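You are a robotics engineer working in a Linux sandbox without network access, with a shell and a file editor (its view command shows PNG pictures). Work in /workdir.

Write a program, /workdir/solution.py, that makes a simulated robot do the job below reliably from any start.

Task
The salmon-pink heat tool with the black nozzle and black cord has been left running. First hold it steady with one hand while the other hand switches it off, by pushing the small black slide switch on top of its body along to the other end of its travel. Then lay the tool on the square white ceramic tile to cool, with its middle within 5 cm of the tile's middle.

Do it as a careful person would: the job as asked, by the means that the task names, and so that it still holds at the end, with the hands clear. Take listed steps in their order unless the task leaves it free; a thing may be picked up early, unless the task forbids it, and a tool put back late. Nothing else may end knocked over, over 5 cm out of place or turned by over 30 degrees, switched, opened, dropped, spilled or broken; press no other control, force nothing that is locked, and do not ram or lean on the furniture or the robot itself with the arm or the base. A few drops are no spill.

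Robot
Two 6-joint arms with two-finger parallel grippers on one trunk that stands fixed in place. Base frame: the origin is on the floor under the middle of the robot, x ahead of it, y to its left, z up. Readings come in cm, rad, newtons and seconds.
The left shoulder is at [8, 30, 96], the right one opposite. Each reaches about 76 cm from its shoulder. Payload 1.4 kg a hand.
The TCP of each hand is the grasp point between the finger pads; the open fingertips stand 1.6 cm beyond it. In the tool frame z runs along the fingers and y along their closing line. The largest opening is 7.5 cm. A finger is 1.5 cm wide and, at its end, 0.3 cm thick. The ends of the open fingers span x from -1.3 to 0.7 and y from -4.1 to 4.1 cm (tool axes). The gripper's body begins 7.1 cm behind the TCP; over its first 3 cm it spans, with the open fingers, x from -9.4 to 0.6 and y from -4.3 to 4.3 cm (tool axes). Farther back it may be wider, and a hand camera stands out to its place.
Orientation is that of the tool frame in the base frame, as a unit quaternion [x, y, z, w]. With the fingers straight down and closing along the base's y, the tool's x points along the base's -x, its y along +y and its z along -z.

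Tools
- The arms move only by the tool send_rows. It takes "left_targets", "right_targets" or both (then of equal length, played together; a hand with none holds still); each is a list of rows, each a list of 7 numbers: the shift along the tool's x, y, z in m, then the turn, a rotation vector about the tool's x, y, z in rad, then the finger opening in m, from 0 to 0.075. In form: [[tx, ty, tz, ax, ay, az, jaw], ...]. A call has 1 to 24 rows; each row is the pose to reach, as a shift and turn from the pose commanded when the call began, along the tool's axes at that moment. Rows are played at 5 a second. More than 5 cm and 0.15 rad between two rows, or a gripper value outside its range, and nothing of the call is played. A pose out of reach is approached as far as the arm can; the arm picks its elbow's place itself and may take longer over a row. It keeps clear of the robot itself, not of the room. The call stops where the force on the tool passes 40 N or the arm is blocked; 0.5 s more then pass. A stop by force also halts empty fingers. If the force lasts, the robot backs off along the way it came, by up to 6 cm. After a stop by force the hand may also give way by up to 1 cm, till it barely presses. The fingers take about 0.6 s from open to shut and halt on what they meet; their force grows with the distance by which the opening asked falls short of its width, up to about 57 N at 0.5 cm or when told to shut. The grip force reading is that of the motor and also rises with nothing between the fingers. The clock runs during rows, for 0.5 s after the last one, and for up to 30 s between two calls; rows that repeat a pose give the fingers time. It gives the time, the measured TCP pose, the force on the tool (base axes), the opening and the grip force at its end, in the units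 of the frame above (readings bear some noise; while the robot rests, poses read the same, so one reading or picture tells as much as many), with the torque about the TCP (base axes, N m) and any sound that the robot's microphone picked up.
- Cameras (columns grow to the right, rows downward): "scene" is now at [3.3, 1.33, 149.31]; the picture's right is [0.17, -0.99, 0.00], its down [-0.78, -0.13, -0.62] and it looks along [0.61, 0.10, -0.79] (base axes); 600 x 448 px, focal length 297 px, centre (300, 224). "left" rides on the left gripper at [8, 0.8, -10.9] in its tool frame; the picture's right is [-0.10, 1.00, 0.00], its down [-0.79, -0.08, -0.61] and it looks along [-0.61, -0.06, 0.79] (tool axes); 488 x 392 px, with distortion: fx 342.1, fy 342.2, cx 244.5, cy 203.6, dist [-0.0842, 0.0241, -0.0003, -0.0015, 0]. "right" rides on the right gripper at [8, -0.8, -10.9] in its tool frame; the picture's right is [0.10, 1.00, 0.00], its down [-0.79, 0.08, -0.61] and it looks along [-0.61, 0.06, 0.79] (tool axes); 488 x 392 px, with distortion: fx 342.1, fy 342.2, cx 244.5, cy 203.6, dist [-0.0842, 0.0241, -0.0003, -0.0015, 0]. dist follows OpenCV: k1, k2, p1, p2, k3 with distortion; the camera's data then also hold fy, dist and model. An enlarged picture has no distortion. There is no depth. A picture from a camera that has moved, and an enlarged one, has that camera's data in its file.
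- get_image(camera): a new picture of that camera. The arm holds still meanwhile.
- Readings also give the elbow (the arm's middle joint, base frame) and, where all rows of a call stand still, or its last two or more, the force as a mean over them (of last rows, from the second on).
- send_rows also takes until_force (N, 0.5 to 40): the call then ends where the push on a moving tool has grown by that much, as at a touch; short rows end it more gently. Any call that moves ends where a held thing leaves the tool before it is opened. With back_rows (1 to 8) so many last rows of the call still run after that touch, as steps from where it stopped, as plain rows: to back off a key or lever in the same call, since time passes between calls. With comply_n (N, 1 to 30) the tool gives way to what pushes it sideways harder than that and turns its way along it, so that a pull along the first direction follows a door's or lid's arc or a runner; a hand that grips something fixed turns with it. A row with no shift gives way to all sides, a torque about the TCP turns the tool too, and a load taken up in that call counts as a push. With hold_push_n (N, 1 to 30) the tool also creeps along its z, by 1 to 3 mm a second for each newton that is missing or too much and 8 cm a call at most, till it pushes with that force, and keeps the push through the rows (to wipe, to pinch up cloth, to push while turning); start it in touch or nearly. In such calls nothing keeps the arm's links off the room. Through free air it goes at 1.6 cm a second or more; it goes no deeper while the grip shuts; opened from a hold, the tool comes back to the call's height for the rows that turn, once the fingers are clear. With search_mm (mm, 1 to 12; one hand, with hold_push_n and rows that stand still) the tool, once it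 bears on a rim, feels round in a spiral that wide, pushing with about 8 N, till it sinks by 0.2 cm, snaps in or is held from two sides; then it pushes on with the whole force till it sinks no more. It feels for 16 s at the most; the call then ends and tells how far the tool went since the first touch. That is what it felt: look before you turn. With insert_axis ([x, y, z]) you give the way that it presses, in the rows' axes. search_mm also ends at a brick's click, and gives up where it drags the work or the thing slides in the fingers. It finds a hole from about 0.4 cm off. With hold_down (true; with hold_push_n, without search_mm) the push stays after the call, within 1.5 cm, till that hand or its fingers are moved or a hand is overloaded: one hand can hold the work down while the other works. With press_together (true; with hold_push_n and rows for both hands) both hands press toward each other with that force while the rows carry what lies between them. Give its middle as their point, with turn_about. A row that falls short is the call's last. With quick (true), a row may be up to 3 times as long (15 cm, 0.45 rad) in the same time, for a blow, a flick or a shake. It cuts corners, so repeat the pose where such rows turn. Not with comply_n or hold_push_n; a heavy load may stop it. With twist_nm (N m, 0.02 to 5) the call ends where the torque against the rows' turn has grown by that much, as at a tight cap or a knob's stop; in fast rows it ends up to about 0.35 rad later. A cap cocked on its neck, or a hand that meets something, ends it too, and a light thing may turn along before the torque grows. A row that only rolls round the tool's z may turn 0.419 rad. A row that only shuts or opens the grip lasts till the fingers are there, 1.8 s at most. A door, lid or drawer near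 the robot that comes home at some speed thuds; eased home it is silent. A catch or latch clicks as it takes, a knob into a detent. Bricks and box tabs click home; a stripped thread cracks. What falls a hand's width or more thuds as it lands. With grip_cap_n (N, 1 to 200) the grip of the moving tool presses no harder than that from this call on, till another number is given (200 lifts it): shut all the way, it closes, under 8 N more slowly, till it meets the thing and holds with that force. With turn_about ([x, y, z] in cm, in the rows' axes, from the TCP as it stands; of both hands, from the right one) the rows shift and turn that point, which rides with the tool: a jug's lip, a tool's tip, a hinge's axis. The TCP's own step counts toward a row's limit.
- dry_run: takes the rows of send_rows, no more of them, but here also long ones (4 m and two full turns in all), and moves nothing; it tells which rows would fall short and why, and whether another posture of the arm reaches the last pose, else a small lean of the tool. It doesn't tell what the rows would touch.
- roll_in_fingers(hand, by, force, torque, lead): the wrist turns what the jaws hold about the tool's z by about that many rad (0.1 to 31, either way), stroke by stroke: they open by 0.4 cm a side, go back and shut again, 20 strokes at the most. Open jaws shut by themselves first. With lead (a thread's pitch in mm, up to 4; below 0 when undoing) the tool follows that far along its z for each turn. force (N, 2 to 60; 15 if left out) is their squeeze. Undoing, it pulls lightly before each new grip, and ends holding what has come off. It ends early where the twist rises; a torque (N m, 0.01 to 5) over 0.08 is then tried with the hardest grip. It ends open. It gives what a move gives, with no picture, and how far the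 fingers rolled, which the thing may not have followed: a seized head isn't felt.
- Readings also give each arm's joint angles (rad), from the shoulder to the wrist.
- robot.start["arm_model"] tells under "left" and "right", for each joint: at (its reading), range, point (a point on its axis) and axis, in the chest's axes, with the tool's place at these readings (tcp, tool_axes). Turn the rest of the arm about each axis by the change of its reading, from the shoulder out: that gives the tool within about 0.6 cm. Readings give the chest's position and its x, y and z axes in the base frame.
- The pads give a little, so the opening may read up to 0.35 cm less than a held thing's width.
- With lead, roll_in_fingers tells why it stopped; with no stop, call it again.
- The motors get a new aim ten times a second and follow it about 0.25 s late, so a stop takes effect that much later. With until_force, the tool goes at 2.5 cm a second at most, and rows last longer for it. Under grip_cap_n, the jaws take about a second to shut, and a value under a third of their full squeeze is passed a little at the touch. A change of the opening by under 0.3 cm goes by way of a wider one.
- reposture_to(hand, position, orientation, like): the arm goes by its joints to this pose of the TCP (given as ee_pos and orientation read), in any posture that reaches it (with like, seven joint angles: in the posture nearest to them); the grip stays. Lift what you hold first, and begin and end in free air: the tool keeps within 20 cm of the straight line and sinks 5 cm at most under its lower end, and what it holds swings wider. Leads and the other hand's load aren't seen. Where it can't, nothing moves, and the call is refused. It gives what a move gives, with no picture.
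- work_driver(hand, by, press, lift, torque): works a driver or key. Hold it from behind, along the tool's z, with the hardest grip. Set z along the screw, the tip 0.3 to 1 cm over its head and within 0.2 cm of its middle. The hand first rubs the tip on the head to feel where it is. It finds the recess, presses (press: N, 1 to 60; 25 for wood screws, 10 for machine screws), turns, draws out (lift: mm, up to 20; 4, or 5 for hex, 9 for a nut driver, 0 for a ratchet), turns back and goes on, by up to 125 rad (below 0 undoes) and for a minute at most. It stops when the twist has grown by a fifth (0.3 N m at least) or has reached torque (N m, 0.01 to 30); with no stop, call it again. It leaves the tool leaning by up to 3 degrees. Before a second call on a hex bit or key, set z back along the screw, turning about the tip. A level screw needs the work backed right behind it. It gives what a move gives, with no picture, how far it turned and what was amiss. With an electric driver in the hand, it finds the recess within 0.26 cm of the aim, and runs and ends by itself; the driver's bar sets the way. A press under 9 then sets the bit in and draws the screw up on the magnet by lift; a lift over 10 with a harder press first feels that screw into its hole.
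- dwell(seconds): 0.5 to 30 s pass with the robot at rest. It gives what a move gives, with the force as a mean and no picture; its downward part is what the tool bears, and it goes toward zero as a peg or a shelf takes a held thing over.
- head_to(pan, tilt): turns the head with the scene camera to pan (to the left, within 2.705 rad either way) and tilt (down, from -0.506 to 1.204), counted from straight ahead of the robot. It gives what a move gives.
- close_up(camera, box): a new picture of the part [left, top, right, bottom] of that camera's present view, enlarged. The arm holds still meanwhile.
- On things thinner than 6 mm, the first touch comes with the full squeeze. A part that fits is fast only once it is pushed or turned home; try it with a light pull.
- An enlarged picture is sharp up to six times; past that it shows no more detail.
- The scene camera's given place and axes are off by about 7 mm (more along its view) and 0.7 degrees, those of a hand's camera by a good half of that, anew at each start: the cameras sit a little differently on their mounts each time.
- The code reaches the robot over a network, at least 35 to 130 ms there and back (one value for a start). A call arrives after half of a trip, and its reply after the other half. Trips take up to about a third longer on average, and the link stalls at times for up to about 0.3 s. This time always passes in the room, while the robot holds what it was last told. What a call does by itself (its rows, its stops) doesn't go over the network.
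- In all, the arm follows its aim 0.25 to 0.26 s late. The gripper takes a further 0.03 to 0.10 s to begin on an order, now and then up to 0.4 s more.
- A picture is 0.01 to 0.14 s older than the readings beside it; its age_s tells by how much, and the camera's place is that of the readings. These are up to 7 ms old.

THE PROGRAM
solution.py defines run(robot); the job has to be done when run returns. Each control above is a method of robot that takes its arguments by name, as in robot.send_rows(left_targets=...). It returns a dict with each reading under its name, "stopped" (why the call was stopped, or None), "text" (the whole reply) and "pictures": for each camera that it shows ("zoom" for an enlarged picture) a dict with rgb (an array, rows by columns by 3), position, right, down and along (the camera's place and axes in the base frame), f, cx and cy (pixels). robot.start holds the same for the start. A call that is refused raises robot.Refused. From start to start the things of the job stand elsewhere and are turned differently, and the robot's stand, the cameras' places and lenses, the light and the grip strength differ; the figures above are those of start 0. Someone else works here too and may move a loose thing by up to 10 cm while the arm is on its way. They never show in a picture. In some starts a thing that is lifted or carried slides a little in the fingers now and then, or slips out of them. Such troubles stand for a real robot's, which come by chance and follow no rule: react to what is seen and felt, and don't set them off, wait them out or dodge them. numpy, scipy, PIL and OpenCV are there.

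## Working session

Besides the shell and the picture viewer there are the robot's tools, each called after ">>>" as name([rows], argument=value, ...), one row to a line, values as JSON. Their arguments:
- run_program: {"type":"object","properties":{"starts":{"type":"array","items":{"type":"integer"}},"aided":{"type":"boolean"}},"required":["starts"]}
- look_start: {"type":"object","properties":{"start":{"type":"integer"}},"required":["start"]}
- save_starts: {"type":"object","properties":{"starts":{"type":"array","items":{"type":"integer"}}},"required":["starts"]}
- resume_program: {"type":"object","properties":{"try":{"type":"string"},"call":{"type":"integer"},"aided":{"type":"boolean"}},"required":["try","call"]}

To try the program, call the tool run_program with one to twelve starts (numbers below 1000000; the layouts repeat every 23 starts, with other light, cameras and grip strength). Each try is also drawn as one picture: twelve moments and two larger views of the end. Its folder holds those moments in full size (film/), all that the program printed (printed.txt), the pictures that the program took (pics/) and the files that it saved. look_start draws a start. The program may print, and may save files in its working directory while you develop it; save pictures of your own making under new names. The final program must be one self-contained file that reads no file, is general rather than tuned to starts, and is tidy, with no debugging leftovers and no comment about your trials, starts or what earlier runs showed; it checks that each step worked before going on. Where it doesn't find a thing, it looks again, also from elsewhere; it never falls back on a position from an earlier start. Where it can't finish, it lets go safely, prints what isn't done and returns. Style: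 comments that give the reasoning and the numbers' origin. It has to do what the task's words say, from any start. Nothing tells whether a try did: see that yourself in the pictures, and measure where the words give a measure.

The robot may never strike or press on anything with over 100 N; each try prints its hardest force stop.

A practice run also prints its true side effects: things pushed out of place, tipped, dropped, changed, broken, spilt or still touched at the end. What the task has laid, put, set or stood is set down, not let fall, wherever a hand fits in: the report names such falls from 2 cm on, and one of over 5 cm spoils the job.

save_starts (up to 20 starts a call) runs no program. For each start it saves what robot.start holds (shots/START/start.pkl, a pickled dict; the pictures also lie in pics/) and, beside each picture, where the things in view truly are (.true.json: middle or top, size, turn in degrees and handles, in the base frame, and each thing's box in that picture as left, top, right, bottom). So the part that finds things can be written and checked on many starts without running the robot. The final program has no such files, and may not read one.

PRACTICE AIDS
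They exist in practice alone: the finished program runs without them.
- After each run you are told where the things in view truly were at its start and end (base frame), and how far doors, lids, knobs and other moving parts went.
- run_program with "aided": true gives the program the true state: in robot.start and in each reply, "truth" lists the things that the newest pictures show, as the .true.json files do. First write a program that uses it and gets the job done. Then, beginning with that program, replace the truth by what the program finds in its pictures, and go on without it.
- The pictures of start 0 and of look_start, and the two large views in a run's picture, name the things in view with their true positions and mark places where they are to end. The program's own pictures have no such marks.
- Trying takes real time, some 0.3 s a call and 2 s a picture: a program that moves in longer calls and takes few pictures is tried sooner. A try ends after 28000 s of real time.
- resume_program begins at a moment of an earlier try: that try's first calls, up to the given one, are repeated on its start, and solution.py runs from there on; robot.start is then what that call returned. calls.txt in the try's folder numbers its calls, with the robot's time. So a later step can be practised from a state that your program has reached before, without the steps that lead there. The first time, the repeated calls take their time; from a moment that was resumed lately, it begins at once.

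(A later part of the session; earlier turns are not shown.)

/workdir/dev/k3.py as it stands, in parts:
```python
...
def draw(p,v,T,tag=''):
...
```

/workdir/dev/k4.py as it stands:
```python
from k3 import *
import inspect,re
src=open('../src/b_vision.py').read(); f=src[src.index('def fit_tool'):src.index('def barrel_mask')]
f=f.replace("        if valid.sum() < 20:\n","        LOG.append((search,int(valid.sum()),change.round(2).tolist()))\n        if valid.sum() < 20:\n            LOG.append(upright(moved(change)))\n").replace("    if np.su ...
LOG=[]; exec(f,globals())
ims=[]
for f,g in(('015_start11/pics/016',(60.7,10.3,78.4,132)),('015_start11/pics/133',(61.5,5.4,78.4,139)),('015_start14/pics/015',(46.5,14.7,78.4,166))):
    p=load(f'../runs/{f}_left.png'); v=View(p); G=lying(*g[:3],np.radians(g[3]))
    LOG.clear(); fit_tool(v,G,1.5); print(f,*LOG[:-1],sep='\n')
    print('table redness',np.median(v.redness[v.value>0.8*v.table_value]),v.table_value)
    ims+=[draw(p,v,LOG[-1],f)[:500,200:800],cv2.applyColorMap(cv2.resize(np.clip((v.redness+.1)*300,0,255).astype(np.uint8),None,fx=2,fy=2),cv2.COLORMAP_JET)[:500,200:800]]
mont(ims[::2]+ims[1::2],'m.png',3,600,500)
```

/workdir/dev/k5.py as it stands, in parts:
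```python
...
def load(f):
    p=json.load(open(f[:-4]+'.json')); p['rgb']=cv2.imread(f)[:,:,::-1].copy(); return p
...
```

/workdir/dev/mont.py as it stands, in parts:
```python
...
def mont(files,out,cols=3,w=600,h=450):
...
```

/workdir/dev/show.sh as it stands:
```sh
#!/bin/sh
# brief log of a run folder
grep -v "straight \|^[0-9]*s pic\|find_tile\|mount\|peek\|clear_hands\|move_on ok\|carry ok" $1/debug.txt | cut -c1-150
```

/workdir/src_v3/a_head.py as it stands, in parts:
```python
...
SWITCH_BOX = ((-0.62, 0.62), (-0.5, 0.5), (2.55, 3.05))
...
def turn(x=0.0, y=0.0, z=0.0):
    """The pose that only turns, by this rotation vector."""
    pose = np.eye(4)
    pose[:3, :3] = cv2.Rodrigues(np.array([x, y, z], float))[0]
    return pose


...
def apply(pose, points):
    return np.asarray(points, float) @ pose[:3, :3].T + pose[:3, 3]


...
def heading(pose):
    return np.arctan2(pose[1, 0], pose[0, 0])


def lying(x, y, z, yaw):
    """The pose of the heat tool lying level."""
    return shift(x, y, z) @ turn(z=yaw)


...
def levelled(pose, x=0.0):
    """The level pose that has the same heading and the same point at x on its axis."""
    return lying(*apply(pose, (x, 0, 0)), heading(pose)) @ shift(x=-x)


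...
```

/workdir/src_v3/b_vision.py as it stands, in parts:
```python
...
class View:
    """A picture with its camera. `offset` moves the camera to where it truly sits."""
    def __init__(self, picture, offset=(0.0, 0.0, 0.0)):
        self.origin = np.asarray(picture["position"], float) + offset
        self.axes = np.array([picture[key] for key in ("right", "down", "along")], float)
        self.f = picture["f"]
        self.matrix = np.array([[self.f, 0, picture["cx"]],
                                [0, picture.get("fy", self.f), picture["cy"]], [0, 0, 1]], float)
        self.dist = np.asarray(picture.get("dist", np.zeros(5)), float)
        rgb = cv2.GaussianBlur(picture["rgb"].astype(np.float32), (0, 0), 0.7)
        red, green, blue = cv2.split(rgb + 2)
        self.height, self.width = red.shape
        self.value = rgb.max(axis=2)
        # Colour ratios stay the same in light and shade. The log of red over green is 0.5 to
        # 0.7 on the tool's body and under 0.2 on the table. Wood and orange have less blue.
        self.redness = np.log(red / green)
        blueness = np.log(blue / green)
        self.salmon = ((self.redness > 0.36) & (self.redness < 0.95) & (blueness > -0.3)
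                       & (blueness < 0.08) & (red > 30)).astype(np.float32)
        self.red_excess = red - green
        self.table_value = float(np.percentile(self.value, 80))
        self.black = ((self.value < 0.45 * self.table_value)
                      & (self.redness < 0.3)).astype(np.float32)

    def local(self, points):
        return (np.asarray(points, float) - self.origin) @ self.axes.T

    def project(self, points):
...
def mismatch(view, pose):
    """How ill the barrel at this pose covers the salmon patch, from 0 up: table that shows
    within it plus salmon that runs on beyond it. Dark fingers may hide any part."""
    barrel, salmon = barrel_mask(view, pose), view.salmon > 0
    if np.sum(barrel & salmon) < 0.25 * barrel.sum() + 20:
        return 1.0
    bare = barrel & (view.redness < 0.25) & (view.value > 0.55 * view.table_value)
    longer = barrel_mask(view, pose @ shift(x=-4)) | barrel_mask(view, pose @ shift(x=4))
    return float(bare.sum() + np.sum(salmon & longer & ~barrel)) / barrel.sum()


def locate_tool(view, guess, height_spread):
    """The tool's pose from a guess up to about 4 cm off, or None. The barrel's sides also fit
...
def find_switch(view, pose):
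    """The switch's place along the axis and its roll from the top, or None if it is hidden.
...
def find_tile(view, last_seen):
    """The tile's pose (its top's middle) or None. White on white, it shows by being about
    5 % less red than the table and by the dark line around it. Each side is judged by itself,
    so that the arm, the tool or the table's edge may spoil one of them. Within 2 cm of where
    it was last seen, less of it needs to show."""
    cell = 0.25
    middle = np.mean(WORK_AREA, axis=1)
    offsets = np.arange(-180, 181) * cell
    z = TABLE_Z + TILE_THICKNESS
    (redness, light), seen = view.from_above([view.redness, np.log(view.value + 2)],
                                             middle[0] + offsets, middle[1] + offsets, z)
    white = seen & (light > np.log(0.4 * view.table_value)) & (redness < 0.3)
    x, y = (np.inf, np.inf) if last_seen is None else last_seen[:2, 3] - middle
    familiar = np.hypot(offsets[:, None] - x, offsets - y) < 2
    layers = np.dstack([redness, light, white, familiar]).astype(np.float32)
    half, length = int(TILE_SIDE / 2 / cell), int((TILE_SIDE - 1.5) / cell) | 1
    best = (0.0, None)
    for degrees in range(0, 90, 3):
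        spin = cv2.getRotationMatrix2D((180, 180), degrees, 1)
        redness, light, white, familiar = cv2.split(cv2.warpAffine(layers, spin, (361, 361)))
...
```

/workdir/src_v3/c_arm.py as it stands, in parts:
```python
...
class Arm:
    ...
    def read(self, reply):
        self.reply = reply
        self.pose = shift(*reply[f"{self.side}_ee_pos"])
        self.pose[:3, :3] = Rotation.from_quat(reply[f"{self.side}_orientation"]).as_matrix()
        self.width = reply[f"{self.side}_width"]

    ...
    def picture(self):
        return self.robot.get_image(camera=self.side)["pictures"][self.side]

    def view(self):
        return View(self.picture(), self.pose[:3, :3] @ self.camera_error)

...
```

```bash
cd /workdir; dev/show.sh runs/015_start11; echo ------; dev/show.sh runs/015_start14
```

```text
11s locate_tool (61.0,10.4,78.0 y132 t2) mm0.032
11s find_switch (1.08, 2)
11s survey ok (60.7,10.3,78.4 y132 t0)
11s choose_grasp left[C x6 l40 r-0]
20s locate_tool None
20s take SETBACK the tool is no longer where it was
28s locate_tool (61.1,10.4,77.9 y132 t1) mm0.033
28s find_switch (1.08, 2)
28s survey ok (60.8,10.3,78.4 y132 t0)
28s choose_grasp left[C x6 l45 r10]
37s locate_tool (62.6,10.0,79.8 y131 t-4) mm0.057
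42s take ok (62.6,10.0,79.4 y131 t0)
42s choose_place ('None', True)
50s choose_push <b-90 l60 s-105>
56s locate_tool (62.9,10.6,79.1 y129 t-1) mm0.011
58s locate_tool (62.5,11.0,79.1 y129 t-2) mm0.012
58s find_switch (1.0, -2)
86s land_fingertips (64.3,11.4,78.3 y129 t0) tip[-0.65  0.33  2.36]
100s 82 send_rows None ['heard: click']
106s locate_tool (62.7,10.7,79.3 y129 t0) mm0.005
106s find_switch (1.96, -3)
116s switch_off ok (62.6,10.0,79.4 y131 t0)
116s choose_place ('(58.2,-12.9,79.1 y150 t0)', False)
121s carry SETBACK the fingers are 1.07 cm apart, not on the barrel
121s move_on SETBACK the fingers are 1.07 cm apart, not on the barrel
124s 96 send_rows None ['heard: click']
125s set_down SETBACK the fingers are 1.07 cm apart, not on the barrel
137s locate_tool (61.8,5.4,78.1 y139 t0) mm0.024
137s find_switch (1.08, 10)
137s survey ok (61.5,5.4,78.4 y139 t0)
137s choose_grasp left[C x6 l45 r-10]
145s locate_tool None
145s take SETBACK the tool is no longer where it was
153s locate_tool (61.8,5.4,78.0 y139 t0) mm0.024
153s find_switch (1.08, 10)
153s survey ok (61.5,5.4,78.4 y139 t0)
153s choose_grasp left[C x6 l35 r20]
161s locate_tool (60.8,4.4,79.1 y134 t1) mm0.049
166s take ok (60.8,4.4,79.3 y134 t0)
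166s choose_place ('None', True)
171s choose_push <b-75 l50 s-90>
176s locate_tool (61.2,6.1,79.0 y138 t-2) mm0.010
178s locate_tool (60.9,6.2,79.1 y138 t-3) mm0.011
178s find_switch (1.08, 5)
183s land_fingertips (61.2,6.2,79.0 y139 t0) tip[-0.56 -0.08  2.4 ]
190s 147 send_rows None ['heard: click']
195s locate_tool (61.2,5.9,79.1 y139 t-1) mm0.008
195s find_switch (2.12, 3)
204s switch_off ok (60.8,4.4,79.3 y134 t0)
204s choose_place ('(57.6,-13.7,79.1 y150 t0)', False)
216s set_down ok (58.6,-14.1,80.9 y150 t0)
229s locate_tool (59.5,-13.0,78.5 y151 t-3) mm0.029
229s find_switch (1.92, 12)
229s survey ok (59.0,-12.9,79.1 y151 t0)
------
11s locate_tool (47.4,15.0,78.6 y166 t-2) mm0.011
11s find_switch (0.96, -1)
11s survey ok (47.6,15.0,78.4 y166 t0)
11s choose_grasp left[C x6 l45 r10]
18s locate_tool None
18s take SETBACK the tool is no longer where it was
24s locate_tool (47.4,15.0,78.6 y166 t-2) mm0.011
24s find_switch (0.96, -1)
24s survey ok (47.6,15.0,78.4 y166 t0)
24s choose_grasp left[C x6 l25 r20]
31s locate_tool (46.8,14.3,78.9 y167 t-2) mm0.012
41s take ok (46.8,14.3,78.6 y167 t0)
41s choose_place ('None', True)
48s choose_push <b-75 l60 s-105>
53s locate_tool (47.3,14.5,78.5 y165 t1) mm0.007
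55s locate_tool (47.1,14.7,78.7 y166 t2) mm0.006
55s find_switch (1.2, -14)
93s land_fingertips None
94s locate_tool (47.5,14.4,78.7 y164 t1) mm0.005
94s find_switch (1.08, -33)
102s land_fingertips (47.7,15.2,78.5 y165 t0) tip[-1.43 -0.02  2.39]
110s 90 send_rows None ['heard: click']
116s locate_tool (47.9,14.7,78.4 y165 t0) mm0.001
116s find_switch (1.88, -31)
125s switch_off ok (46.8,14.3,78.6 y167 t0)
125s choose_place ('(52.6,-9.3,79.1 y-150 t0)', False)
138s set_down ok (53.1,-9.9,80.3 y-150 t0)
152s locate_tool (54.1,-9.2,78.8 y-147 t-4) mm0.012
152s find_switch (1.72, -3)
152s survey ok (53.9,-9.1,79.1 y-147 t0)
```

```bash
cd /workdir/dev; cat h4.py | head -30; cat mont.py; OMP_NUM_THREADS=1 python3 k4.py | cut -c1-150
```

```text
import sys,glob,json
exec(''.join(open('../src/'+f).read() for f in('a_head.py','b_vision.py','c_arm.py','d_plan.py')))
def load(f):
    p=json.load(open(f[:-4]+'.json')); p=p.get('camera',p) if isinstance(p.get('camera'),dict) else p
    p['rgb']=cv2.imread(f)[:,:,::-1].copy(); return p
def hand_of(p,side):
    s=1 if side=='left' else -1
    A=np.array([[-0.10*s,1,0],[-0.79,-0.08*s,-0.61],[-0.61,-0.06*s,0.79]]); u,_,vt=np.linalg.svd(A); A=u@vt
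    W=np.array([p[k] for k in('right','down','along')]); H=np.eye(4); H[:3,:3]=W.T@A
    H[:3,3]=np.array(p['position'])-H[:3,:3]@(8,0.8*s,-10.9); return H
if __name__=='__main__':
  for f in ['../runs/011_start4/pics/0%d_left.png'%n for n in(31,33,52,71)]+sorted(glob.glob('../runs/012_start4/pics/*left.png')):
    p=load(f); H=hand_of(p,'left'); v=View(p,H[:3,:3]@(0.03,-0.21,-0.15))
    T=locate_tool(v,lying(51.3,18.4,79.7,np.radians(-165)),0.8)
    if T is None: print(f,None); continue
    sw=find_switch(v,T); F=T@turn(x=sw[1] if sw else 0)
    print(f[-12:],T[:3,3].round(2),round(np.degrees(heading(T))),sw and np.round(sw,2),'tip',apply(invert(F)@H,[(0.45,0,1.6),(-1.05,0,1.6)]).round(2).tolist(), 'px',v.project(apply(H,(0.45,0,1.6))).round(1))
import sys,glob,cv2,numpy as np,os
def mont(files,out,cols=3,w=600,h=450):
    ims=[]
    for f in files:
        im=cv2.imread(f) if isinstance(f,str) else f
        s=min(w/im.shape[1],h/im.shape[0]); im=cv2.resize(im,None,fx=s,fy=s,interpolation=cv2.INTER_AREA if s<1 else cv2.INTER_CUBIC)
        c=np.zeros((h,w,3),np.uint8); c[:im.shape[0],:im.shape[1]]=im[:h,:w]
        if isinstance(f,str): cv2.putText(c,os.path.basename(f)[:-4],(4,16),0,0.55,(0,255,255),1,cv2.LINE_AA)
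        ims.append(c)
    while len(ims)%cols: ims.append(np.zeros_like(ims[0]))
    cv2.imwrite(out,np.vstack([np.hstack(ims[i:i+cols]) for i in range(0,len(ims),cols)]))
if __name__=='__main__':
    d=sys.argv[1]; fs=sorted(glob.glob(d+'/pics/*.png')); fs=[f for f in fs if '/000_' not in f]
    a=int(sys.argv[2]) if len(sys.argv)>2 else 0; b=int(sys.argv[3]) if len(sys.argv)>3 else 99
    cols=int(sys.argv[4]) if len(sys.argv)>4 else 3
    print(len(fs)); w=1800//cols
    mont(fs[a:b],'/workdir/dev/m.png',cols,w,w*3//4)
015_start11/pics/016
(2.5, 69, [0.0, 0.0, 0.0, 0.0, 0.0])
(2.5, 58, [-1.38, 2.86, 1.45, 0.22, -0.02])
(1.5, 74, [0.68, 0.63, 1.08, 0.05, -0.02])
(1.5, 81, [2.31, -1.26, 0.65, 0.02, -0.01])
(0.8, 79, [1.57, -0.27, 1.16, -0.04, 0.01])
(0.8, 79, [1.4, -0.33, 1.47, -0.01, -0.01])
(0.4, 68, [1.36, -0.37, 1.49, -0.01, -0.02])
(0.4, 76, [1.4, -0.21, 1.5, -0.02, -0.0])
(0.25, 64, [1.36, -0.28, 1.6, -0.0, -0.01])
(0.25, 67, [1.38, -0.24, 1.61, -0.0, -0.01])
(45, 163)
table redness -0.0071798805 141.77459716796875
015_start11/pics/133
(2.5, 87, [0.0, 0.0, 0.0, 0.0, 0.0])
(2.5, 50, [-1.65, -0.06, 0.25, -0.31, 0.04])
(1.5, 78, [-0.87, -1.05, 1.54, -0.02, -0.03])
(1.5, 79, [-0.54, -0.41, 1.44, -0.05, 0.07])
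(0.8, 71, [-0.43, -1.01, 1.42, 0.01, 0.0])
(0.8, 80, [-0.69, -0.31, 1.72, -0.02, 0.07])
(0.4, 56, [-0.53, -0.41, 1.72, 0.0, 0.07])
(0.4, 59, [-0.63, -0.51, 1.72, 0.01, 0.04])
(0.25, 50, [-0.69, -0.53, 1.79, 0.01, 0.04])
(0.25, 53, [-0.58, -0.53, 1.77, 0.02, 0.05])
(27, 156)
table redness -0.007574953 157.51834106445312
015_start14/pics/015
(2.5, 105, [0.0, 0.0, 0.0, 0.0, 0.0])
(2.5, 145, [1.02, -1.78, 1.17, 0.06, -0.1])
(1.5, 135, [0.71, -1.4, 1.62, 0.1, -0.03])
(1.5, 128, [0.82, -1.37, 1.51, 0.11, -0.01])
(0.8, 118, [0.83, -1.3, 1.55, 0.11, -0.0])
(0.8, 114, [0.8, -1.26, 1.57, 0.1, -0.0])
(0.4, 118, [0.75, -1.27, 1.53, 0.11, -0.0])
(0.4, 112, [0.79, -1.26, 1.57, 0.1, -0.0])
(0.25, 108, [0.69, -1.22, 1.58, 0.1, -0.0])
(0.25, 111, [0.73, -1.2, 1.63, 0.09, -0.0])
(43, 183)
table redness 0.07320745 213.09811401367188
```

View /workdir/dev/m.png

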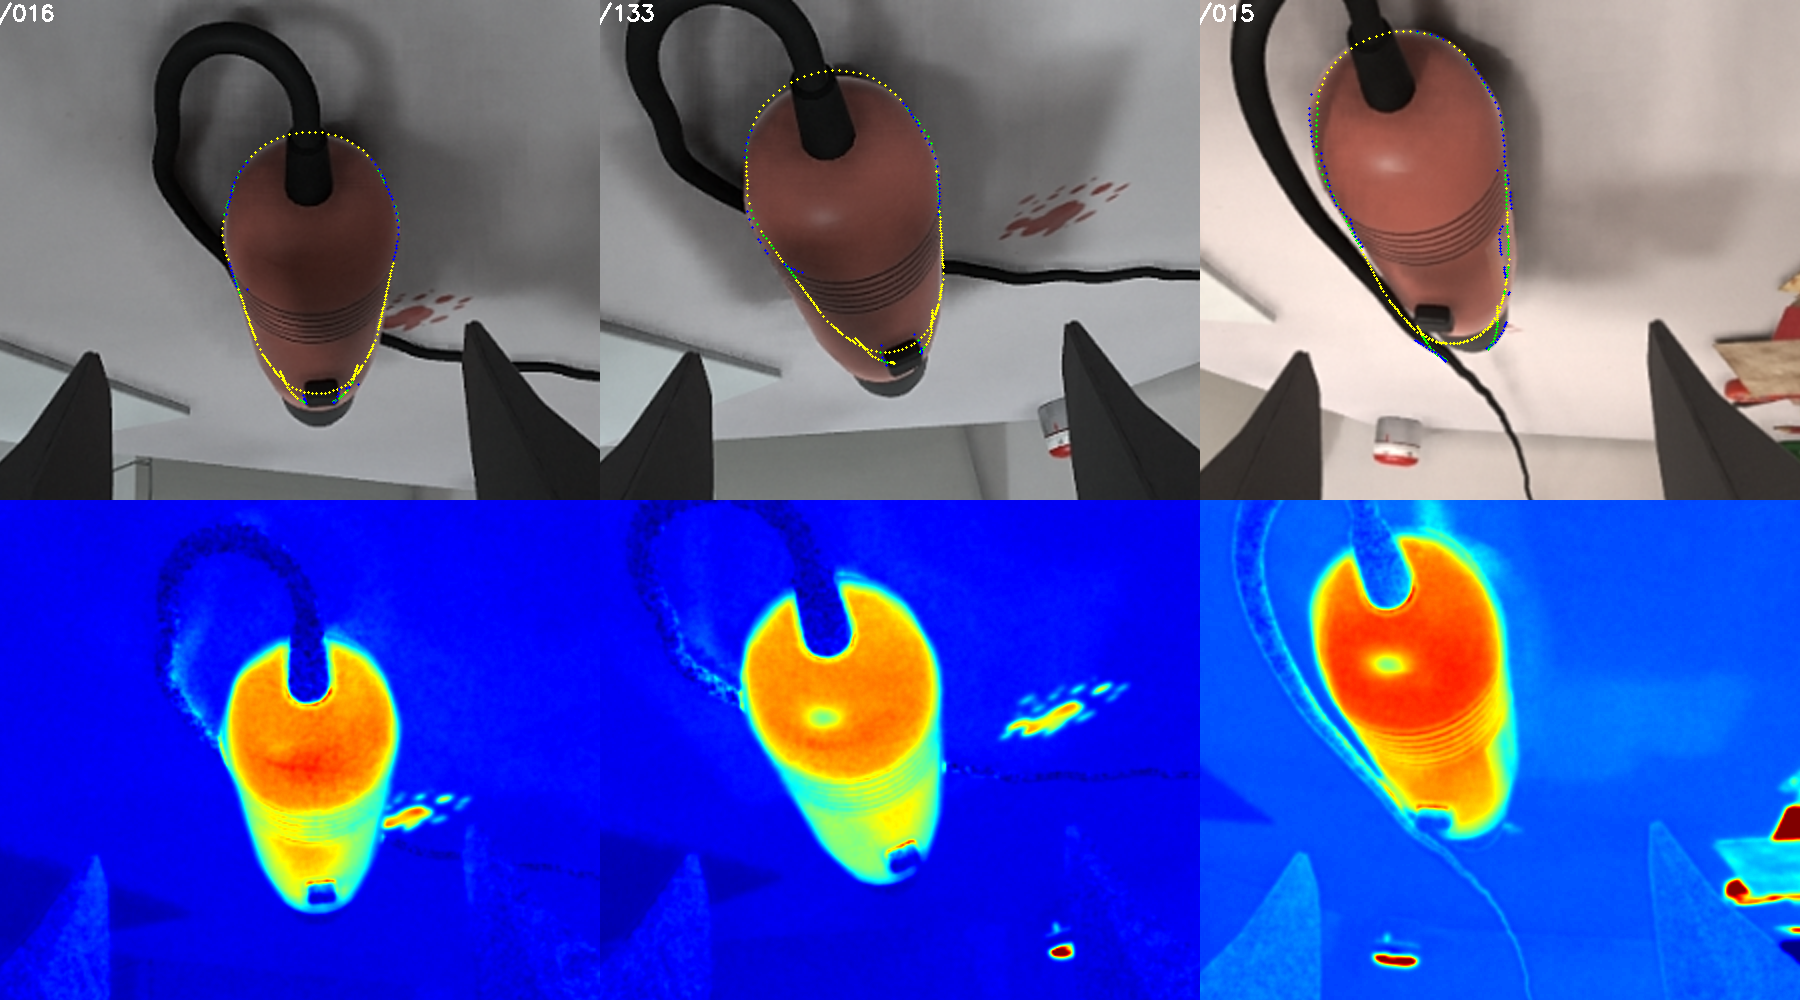

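```bash
cd /workdir; python3 - <<'E'
import re
p='src/b_vision.py'; s=open(p).read()
old=s[s.index("        rgb = cv2.GaussianBlur"):s.index("    def local(self")]
new='''        rgb = cv2.GaussianBlur(picture["rgb"].astype(np.float32), (0, 0), 0.7) + 2
        self.height, self.width = rgb.shape[:2]
        # The light part of every picture is mostly the white table, which gives the colour cast.
        green = rgb[..., 1]
        light = rgb[green >= np.percentile(green, 70)]
        rgb /= np.median(light / light[:, 1:2], axis=0)
        red, green, blue = cv2.split(rgb)
        self.value = rgb.max(axis=2)
        # Colour ratios stay the same in light and shade. The log of red over green is 0.5 to
        # 0.7 on the tool's body, down to 0.25 where it is seen at a grazing angle, and up to
        # 0.15 where its glow falls on the table. Wood and orange have less blue.
        self.redness = np.log(red / green)
        blueness = np.log(blue / green)
        self.salmon = ((self.redness > 0.21) & (self.redness < 0.9) & (red > 30)
                       & (blueness > -0.5 * self.redness) & (blueness < 0.1)).astype(np.float32)
        self.red_excess = red - green
        self.table_value = float(np.percentile(self.value, 80))
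        self.black = ((self.value < 0.45 * self.table_value)
                      & (self.redness < 0.2)).astype(np.float32)

'''
s=s.replace(old,new)
s=s.replace("bare = barrel & (view.redness < 0.25)","bare = barrel & (view.redness < 0.15)")
s=s.replace("white = seen & (light > np.log(0.4 * view.table_value)) & (redness < 0.3)","white = seen & (light > np.log(0.4 * view.table_value)) & (redness < 0.2)")
s=s.replace("[view.redness, np.log(view.value + 2)],\n                                             middle[0] + offsets, middle[1] + offsets, z)","[view.redness, np.log(view.value)],\n                                             middle[0] + offsets, middle[1] + offsets, z)")
open(p,'w').write(s)
E
cd dev; OMP_NUM_THREADS=1 python3 k4.py | cut -c1-150 | grep -v "^(.*\[" ; OMP_NUM_THREADS=1 python3 k5.py ../src r_wb.pkl
```

```text
015_start11/pics/016
(140, 177)
table redness 0.0010796916 142.3640899658203
015_start11/pics/133
(148, 173)
table redness 0.0013083003 158.22439575195312
015_start14/pics/015
(69, 183)
table redness 0.0019582396 201.9711456298828
319 78 s
zoom 85 None 0 mm [0.013 0.021 0.041] yaw [0.5 1.3 2.8] dz [-0.5 -0.2  0.2] on [0.92 0.96 1.   1.08 1.12] off [1.84 1.84 1.96 2.05 2.08] noswitch 0
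left 111 None 0 mm [0.015 0.024 0.031] yaw [1.4 2.9 4. ] dz [-0.4 -0.1  1.7] on [0.52 0.68 1.08 1.43 2.32] off [1.8  1.8  1.94 2.15 2.16] noswitch 0
right 123 None 1 mm [0.01  0.022 0.085] yaw [1.5 2.4 4.5] dz [-1.   0.3  1.7] on [0.16 0.72 1.08 1.34 1.96] off [1.16 1.63 1.84 2.12 2.4 ] noswitch 0
['015_start14/pics/053_right.png']
[(0, [(0.6, -2), (5.0, 178), (30.5, -162)], True), (1, [(1.6, 5), (5.6, 175), (30.8, -115)], True), (2, [(0.8, 0), (5.1, -180), (39.5, -80)], True), (3, [(1.6, 1), (7.0, -179), (34.6, -89)], True), (4, [(3.0, 0), (2.9, -180), (29.5, 80)], True), (5, [(0.9, 1), (6.0, -179), (30.5, -99)], True), (6, [(1.7, -2), (3.7, -172), (26.4, 158)], True), (7, [(0.5, 1), (5.7, -179), (31.9, -129)], True), (8, [(2.0, 3), (3.1, -177), (31.0, -157)], True), (9, [(2.1, -1), (8.0, 179), (30.4, -111)], True), (10, [(0.7, 5), (4.8, 175), (43.8, 15)], True), (11, [(0.6, -1), (5.8, 179), (29.7, 139)], True), (12, [(1.7, -2), (7.0, 178), (28.5, -82)], True), (13, [(2.6, -2), (3.8, 178), (28.4, 108)], True), (14, [(2.3, 4), (3.5, -176), (35.2, 114)], True), (15, [(1.4, 3), (5.0, -177), (31.6, 93)], True), (16, [(1.0, 5), (4.6, -175), (28.3, -25)], True), (17, [(0.9, -3), (6.2, 177), (28.8, -163)], True), (18, [(1.4, -2), (5.1, 178), (30.8, 88)], True), (19, [(1.3, -1), (5.3, 179), (29.2, -1)], True), (20, [(1.7, 2), (6.0, -178), (29.5, -138)], True), (21, [(1.2, -2), (4.7, 178), (27.7, -112)], True), (22, [(1.1, -1), (5.8, 179), (26.0, 139)], True)]
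```

View /workdir/dev/m.png

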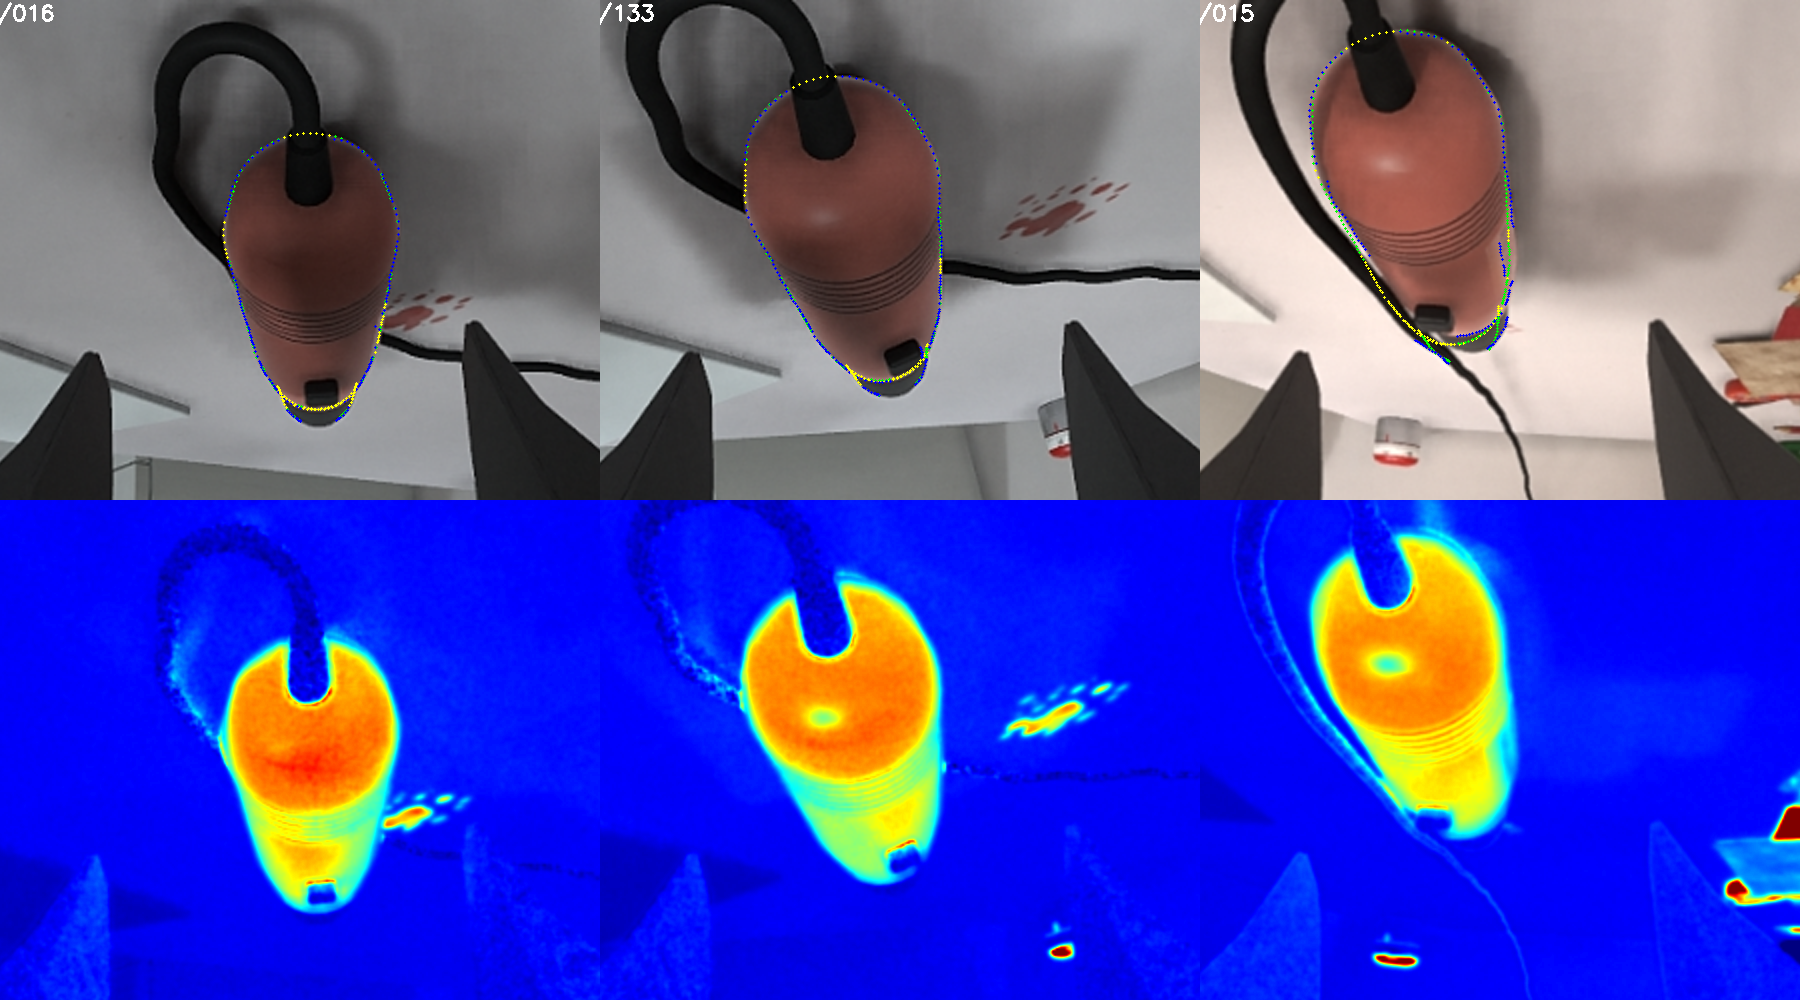

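```bash
cd /workdir/dev; ls ../runs/015_start14/pics; grep -n "" ../runs/015_start14/debug.txt | sed -n 45,135p | cut -c1-140
```

```text
000_left.json
000_left.png
000_right.json
000_right.png
000_scene.json
000_scene.png
008_scene.json
008_scene.png
009_zoom.json
009_zoom.png
010_zoom.json
010_zoom.png
011_left.json
011_left.png
015_left.json
015_left.png
020_scene.json
020_scene.png
021_zoom.json
021_zoom.png
022_zoom.json
022_zoom.png
026_left.json
026_left.png
028_left.json
028_left.png
034_zoom.json
034_zoom.png
037_right.json
037_right.png
042_right.json
042_right.png
045_right.json
045_right.png
053_right.json
053_right.png
068_right.json
068_right.png
085_right.json
085_right.png
090_right.json
090_right.png
099_right.json
099_right.png
114_right.json
114_right.png
122_zoom.json
122_zoom.png
129_zoom.json
129_zoom.png
133_zoom.json
133_zoom.png
136_zoom.json
136_zoom.png
143_scene.json
143_scene.png
144_zoom.json
144_zoom.png
145_zoom.json
145_zoom.png
45:55s straight right at[47.8 10.5 85.3] err[-0.1  0.   0.3] 0deg w0.0
46:55s pic 36 ['right']  T[47.0, 14.6, 78.5] y167.0 t2 sw0.9
47:55s locate_tool (47.1,14.7,78.7 y166 t2) mm0.006
48:55s find_switch (1.2, -14)
49:56s straight right at[47.9 12.5 84.1] err[-0.1 -0.2  0.4] 1deg w0.0
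50:57s straight right at[48.1 12.7 83.7] err[ 0.  -0.2  0.5] 1deg w0.0
51:59s straight right at[48.2 13.  82.3] err[ 0.  -0.2  0.5] 0deg w0.0
52:60s straight right at[48.3 13.2 82. ] err[ 0.1 -0.2  0.7] 1deg w0.0
53:61s straight right at[48.5 13.4 82. ] err[ 0.2 -0.1  1.2] 1deg w0.0
54:62s straight right at[48.6 13.5 81.9] err[ 0.4 -0.1  1.6] 2deg w0.0
55:62s pic 43 ['right']  T[47.0, 14.6, 78.4] y167.0 t1 sw0.9
56:63s straight right at[48.9 13.6 82. ] err[0.2 0.1 0.1] 1deg w0.0
57:65s straight right at[48.4 12.9 84. ] err[-0.1  0.1 -0.8] 0deg w0.0
58:66s straight right at[47.6 12.4 82.9] err[-0.3  0.2 -0.6] 1deg w0.0
59:67s straight right at[47.7 12.  83. ] err[-0.5  0.1 -1.2] 1deg w0.0
60:68s straight right at[48.  12.1 83.6] err[-0.4  0.1 -1.1] 1deg w0.0
61:69s straight right at[48.4 12.5 83.7] err[-0.   0.1  0.5] 0deg w0.0
62:70s straight right at[48.4 12.5 83.1] err[-0.1  0.   0.4] 0deg w0.0
63:71s straight right at[48.3 12.6 82.6] err[-0.2 -0.1  0.3] 0deg w0.0
64:72s straight right at[48.4 12.7 82.2] err[-0.1 -0.1  0.4] 0deg w0.0
65:73s straight right at[48.5 12.8 82. ] err[-0.1 -0.1  0.7] 1deg w0.0
66:74s straight right at[48.7 13.  81.9] err[ 0.1 -0.   1.1] 1deg w0.0
67:75s straight right at[49.  13.2 81.9] err[0.3 0.1 1.6] 2deg w0.0
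68:75s pic 56 ['right']  T[47.1, 14.5, 78.4] y167.0 t1 sw0.9
69:77s straight right at[49.  13.2 82. ] err[ 0.1 -0.   0.1] 0deg w0.0
70:78s straight right at[48.6 12.6 84. ] err[-0.2  0.1 -0.8] 0deg w0.0
71:80s straight right at[47.3 12.9 83.1] err[-0.  -0.2 -0.6] 1deg w0.0
72:80s straight right at[47.2 13.  83.2] err[-0.2 -0.3 -1.2] 1deg w0.0
73:82s straight right at[47.4 13.1 83.7] err[-0.2 -0.3 -1.2] 1deg w0.0
74:83s straight right at[47.6 13.4 84. ] err[ 0.  -0.3  0.6] 0deg w0.0
75:84s straight right at[47.7 13.5 83.5] err[ 0.  -0.4  0.6] 0deg w0.0
76:85s straight right at[47.6 13.7 82.9] err[-0.1 -0.3  0.5] 1deg w0.0
77:86s straight right at[47.7 13.9 82.7] err[ 0.  -0.2  0.7] 0deg w0.0
78:87s straight right at[47.8 14.1 82.6] err[ 0.1 -0.1  1.1] 1deg w0.0
79:88s straight right at[48.  14.3 82.4] err[ 0.2 -0.1  1.4] 1deg w0.0
80:89s straight right at[48.  14.4 81.8] err[ 0.2 -0.1  1.4] 1deg w0.0
81:90s straight right at[48.2 14.5 81.8] err[ 0.4 -0.1  1.8] 2deg w0.0
82:90s pic 70 ['right']  T[47.1, 14.5, 78.4] y167.0 t1 sw0.89
83:91s straight right at[48.3 14.5 81.8] err[ 0.1 -0.   0. ] 1deg w0.0
84:93s straight right at[48.  13.9 83.9] err[-0.1  0.  -0.8] 1deg w0.0
85:93s land_fingertips None
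86:94s straight right at[47.6 10.9 84.4] err[-0.2  0.2 -0.7] 1deg w0.0
87:94s pic 74 ['right']  T[47.1, 14.4, 78.4] y167.0 t1 sw0.89
88:94s locate_tool (47.5,14.4,78.7 y164 t1) mm0.005
89:94s find_switch (1.08, -33)
90:96s straight right at[48.  11.2 84. ] err[-0.2  0.   0.8] 0deg w0.0
91:97s straight right at[48.1 11.2 82.8] err[-0.4  0.   0.4] 0deg w0.0
92:98s straight right at[48.3 11.3 83.2] err[-0.3  0.1  0.4] 0deg w0.0
93:99s straight right at[48.7 11.9 82.1] err[-0.1 -0.1  0.6] 1deg w0.0
94:100s straight right at[48.8 12.  81.9] err[-0.1 -0.1  0.8] 0deg w0.0
95:101s straight right at[49.  12.3 81.8] err[ 0.1 -0.2  1.2] 1deg w0.0
96:102s straight right at[49.3 12.6 81.8] err[ 0.3 -0.2  1.6] 1deg w0.0
97:102s pic 82 ['right']  T[47.2, 14.6, 78.4] y167.0 t1 sw0.9
98:102s land_fingertips (47.7,15.2,78.5 y165 t0) tip[-1.43 -0.02  2.39]
99:104s straight right at[49.4 12.8 81.8] err[ 0.9 -0.1  1.5] 3deg w0.0
100:104s straight right at[49.3 12.8 81.8] err[ 1.2 -0.1  1.6] 4deg w0.0
101:106s straight right at[49.  12.9 81.8] err[1.5 0.  1.7] 4deg w0.0
102:106s straight right at[48.3 13.  82. ] err[1.3 0.1 2. ] 4deg w0.0
103:108s straight right at[47.8 13.1 82. ] err[1.3 0.2 2.1] 4deg w0.0
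104:108s straight right at[47.7 13.1 82. ] err[1.8 0.2 2.1] 5deg w0.0
105:109s straight right at[47.6 13.  82. ] err[2.2 0.1 2.2] 6deg w0.0
106:110s 90 send_rows None ['heard: click']
107:110s straight right at[46.9 13.1 82. ] err[2.  0.1 2.3] 6deg w0.0
108:111s straight right at[46.8 13.2 82.1] err[2.2 0.1 2.4] 6deg w0.0
109:113s straight right at[47.  13.1 82.2] err[ 0.2 -0.1  0. ] 1deg w0.0
110:114s straight right at[47.1 11.5 83.9] err[-0.   0.1 -0.8] 1deg w0.0
111:116s straight right at[47.7 10.3 84. ] err[-0.4 -0.  -1.1] 1deg w0.0
112:116s pic 95 ['right']  T[47.2, 14.5, 78.4] y167.0 t1 sw-0.0
113:116s locate_tool (47.9,14.7,78.4 y165 t0) mm0.001
114:116s find_switch (1.88, -31)
115:118s straight right at[47.6  5.6 87. ] err[-0.1  0.1 -0.8] 1deg w0.0
116:125s switch_off ok (46.8,14.3,78.6 y167 t0)
117:125s pic 101 ['zoom']  T[47.2, 14.5, 78.4] y167.0 t1 sw-0.0
118:125s find_tile (52.6,-9.3,76.7 y-15 t0)
119:125s choose_place ('(52.6,-9.3,79.1 y-150 t0)', False)
120:128s straight left at[40.5 16.2 82.6] err[-0.5  0.3 -1.2] 2deg w4.88
121:129s straight left at[41.3  9.6 82.6] err[-1.   0.7 -1. ] 3deg w4.88
122:131s straight left at[42.4  2.7 82.2] err[-1.4  0.8 -1.3] 3deg w4.88
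123:133s straight left at[44.3 -4.6 82.7] err[-1.1  0.6 -1.1] 3deg w4.88
124:135s straight left at[ 46.4 -11.3  82.7] err[-0.9  0.8 -1.1] 3deg w4.88
125:135s carry ok (52.6,-9.3,79.1 y-150 t0)
126:135s pic 107 ['zoom']  T[51.6, -7.4, 80.6] y-150.0 t10 sw0.0
127:135s find_tile None
128:137s straight left at[ 47.6 -12.4  81.2] err[-0.1  0.1  1.3] 1deg w4.88
129:138s straight left at[ 47.8 -12.6  81.1] err[ 0.1 -0.1  1.7] 1deg w4.88
130:138s set_down ok (53.1,-9.9,80.3 y-150 t0)
131:138s move_on ok (53.1,-9.9,80.3 y-150 t0)
132:140s straight left at[ 47.9 -12.6  81.2] err[ 0.1 -0.   0.1] 0deg w4.88
133:140s peek before open
134:140s pic 111 ['zoom']  T[53.1, -8.7, 79.3] y-150.0 t6 sw0.0
135:141s peek after open
```

```bash
cd /workdir/dev; cat > k6.py <<'E'
from k3 import *
import sys
d=sys.argv[1]; G=lying(*map(float,sys.argv[2].split(',')[:3]),np.radians(float(sys.argv[2].split(',')[3])))
side=sys.argv[3] if len(sys.argv)>3 else 'right'
fs=[f for f in sorted(glob.glob(f'../runs/{d}/pics/*_{side}.png')) if '/000_' not in f]
a,b=(int(x) for x in sys.argv[4:6]) if len(sys.argv)>5 else (0,9)
ims=[]
block=np.array(list(itertools.product(*SWITCH_BOX)))
for f in fs[a:b]:
    p=load(f); v=View(p); T=locate_tool(v,G,2); sw=None if T is None else find_switch(v,levelled(T) if 0 else T)
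    im=draw(p,v,T,f[-13:-4]+(' %.2f %.0f'%(sw[0],np.degrees(sw[1])) if sw else ''))
    if sw:
        c=v.project(apply(T@turn(x=sw[1]),block+(sw[0],0,0)))*2+.5; cv2.polylines(im,[cv2.convexHull(c.astype(np.int32))],True,(255,255,0),1)
    ims.append(im[100:640,130:850]); print(f[-13:],None if T is None else (T[:3,3].round(1),round(np.degrees(heading(T))),round(np.degrees(np.arcsin(T[2,0]))),round(mismatch(v,T),3)),sw)
mont(ims,'m.png',3,600,450)
E
OMP_NUM_THREADS=1 python3 k6.py 015_start14 47.3,14.5,78.5,165
```

```text
037_right.png (array([47.8, 14.3, 77.4]), 165, 1, np.float64(0.02)) (2.2400000000000007, -2.2508414161265478)
042_right.png (array([48.3, 14.4, 78.2]), 162, 1, np.float64(0.006)) (2.0000000000000004, -0.4475301800565521)
045_right.png (array([47.2, 14.7, 78.6]), 165, 1, np.float64(0.01)) (1.12, -0.2263780304631271)
053_right.png (array([47.2, 14.7, 78.7]), 164, 0, np.float64(0.005)) (1.12, -0.574641910171219)
068_right.png (array([47.4, 14.7, 78.7]), 165, 0, np.float64(0.007)) (1.0000000000000002, -0.5830302968507344)
085_right.png (array([47.8, 14.9, 78.2]), 165, 0, np.float64(0.002)) (1.1600000000000001, -0.5308189461152637)
090_right.png (array([47.6, 14.3, 78.6]), 165, 1, np.float64(0.008)) (1.1600000000000001, -0.5745488853649849)
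099_right.png (array([47.6, 14.8, 78.7]), 165, 0, np.float64(0.009)) (1.1600000000000001, -0.5612130797824562)
114_right.png (array([48. , 14.6, 78.3]), 165, 0, np.float64(0.005)) (2.0000000000000004, -0.41281303166439887)
```

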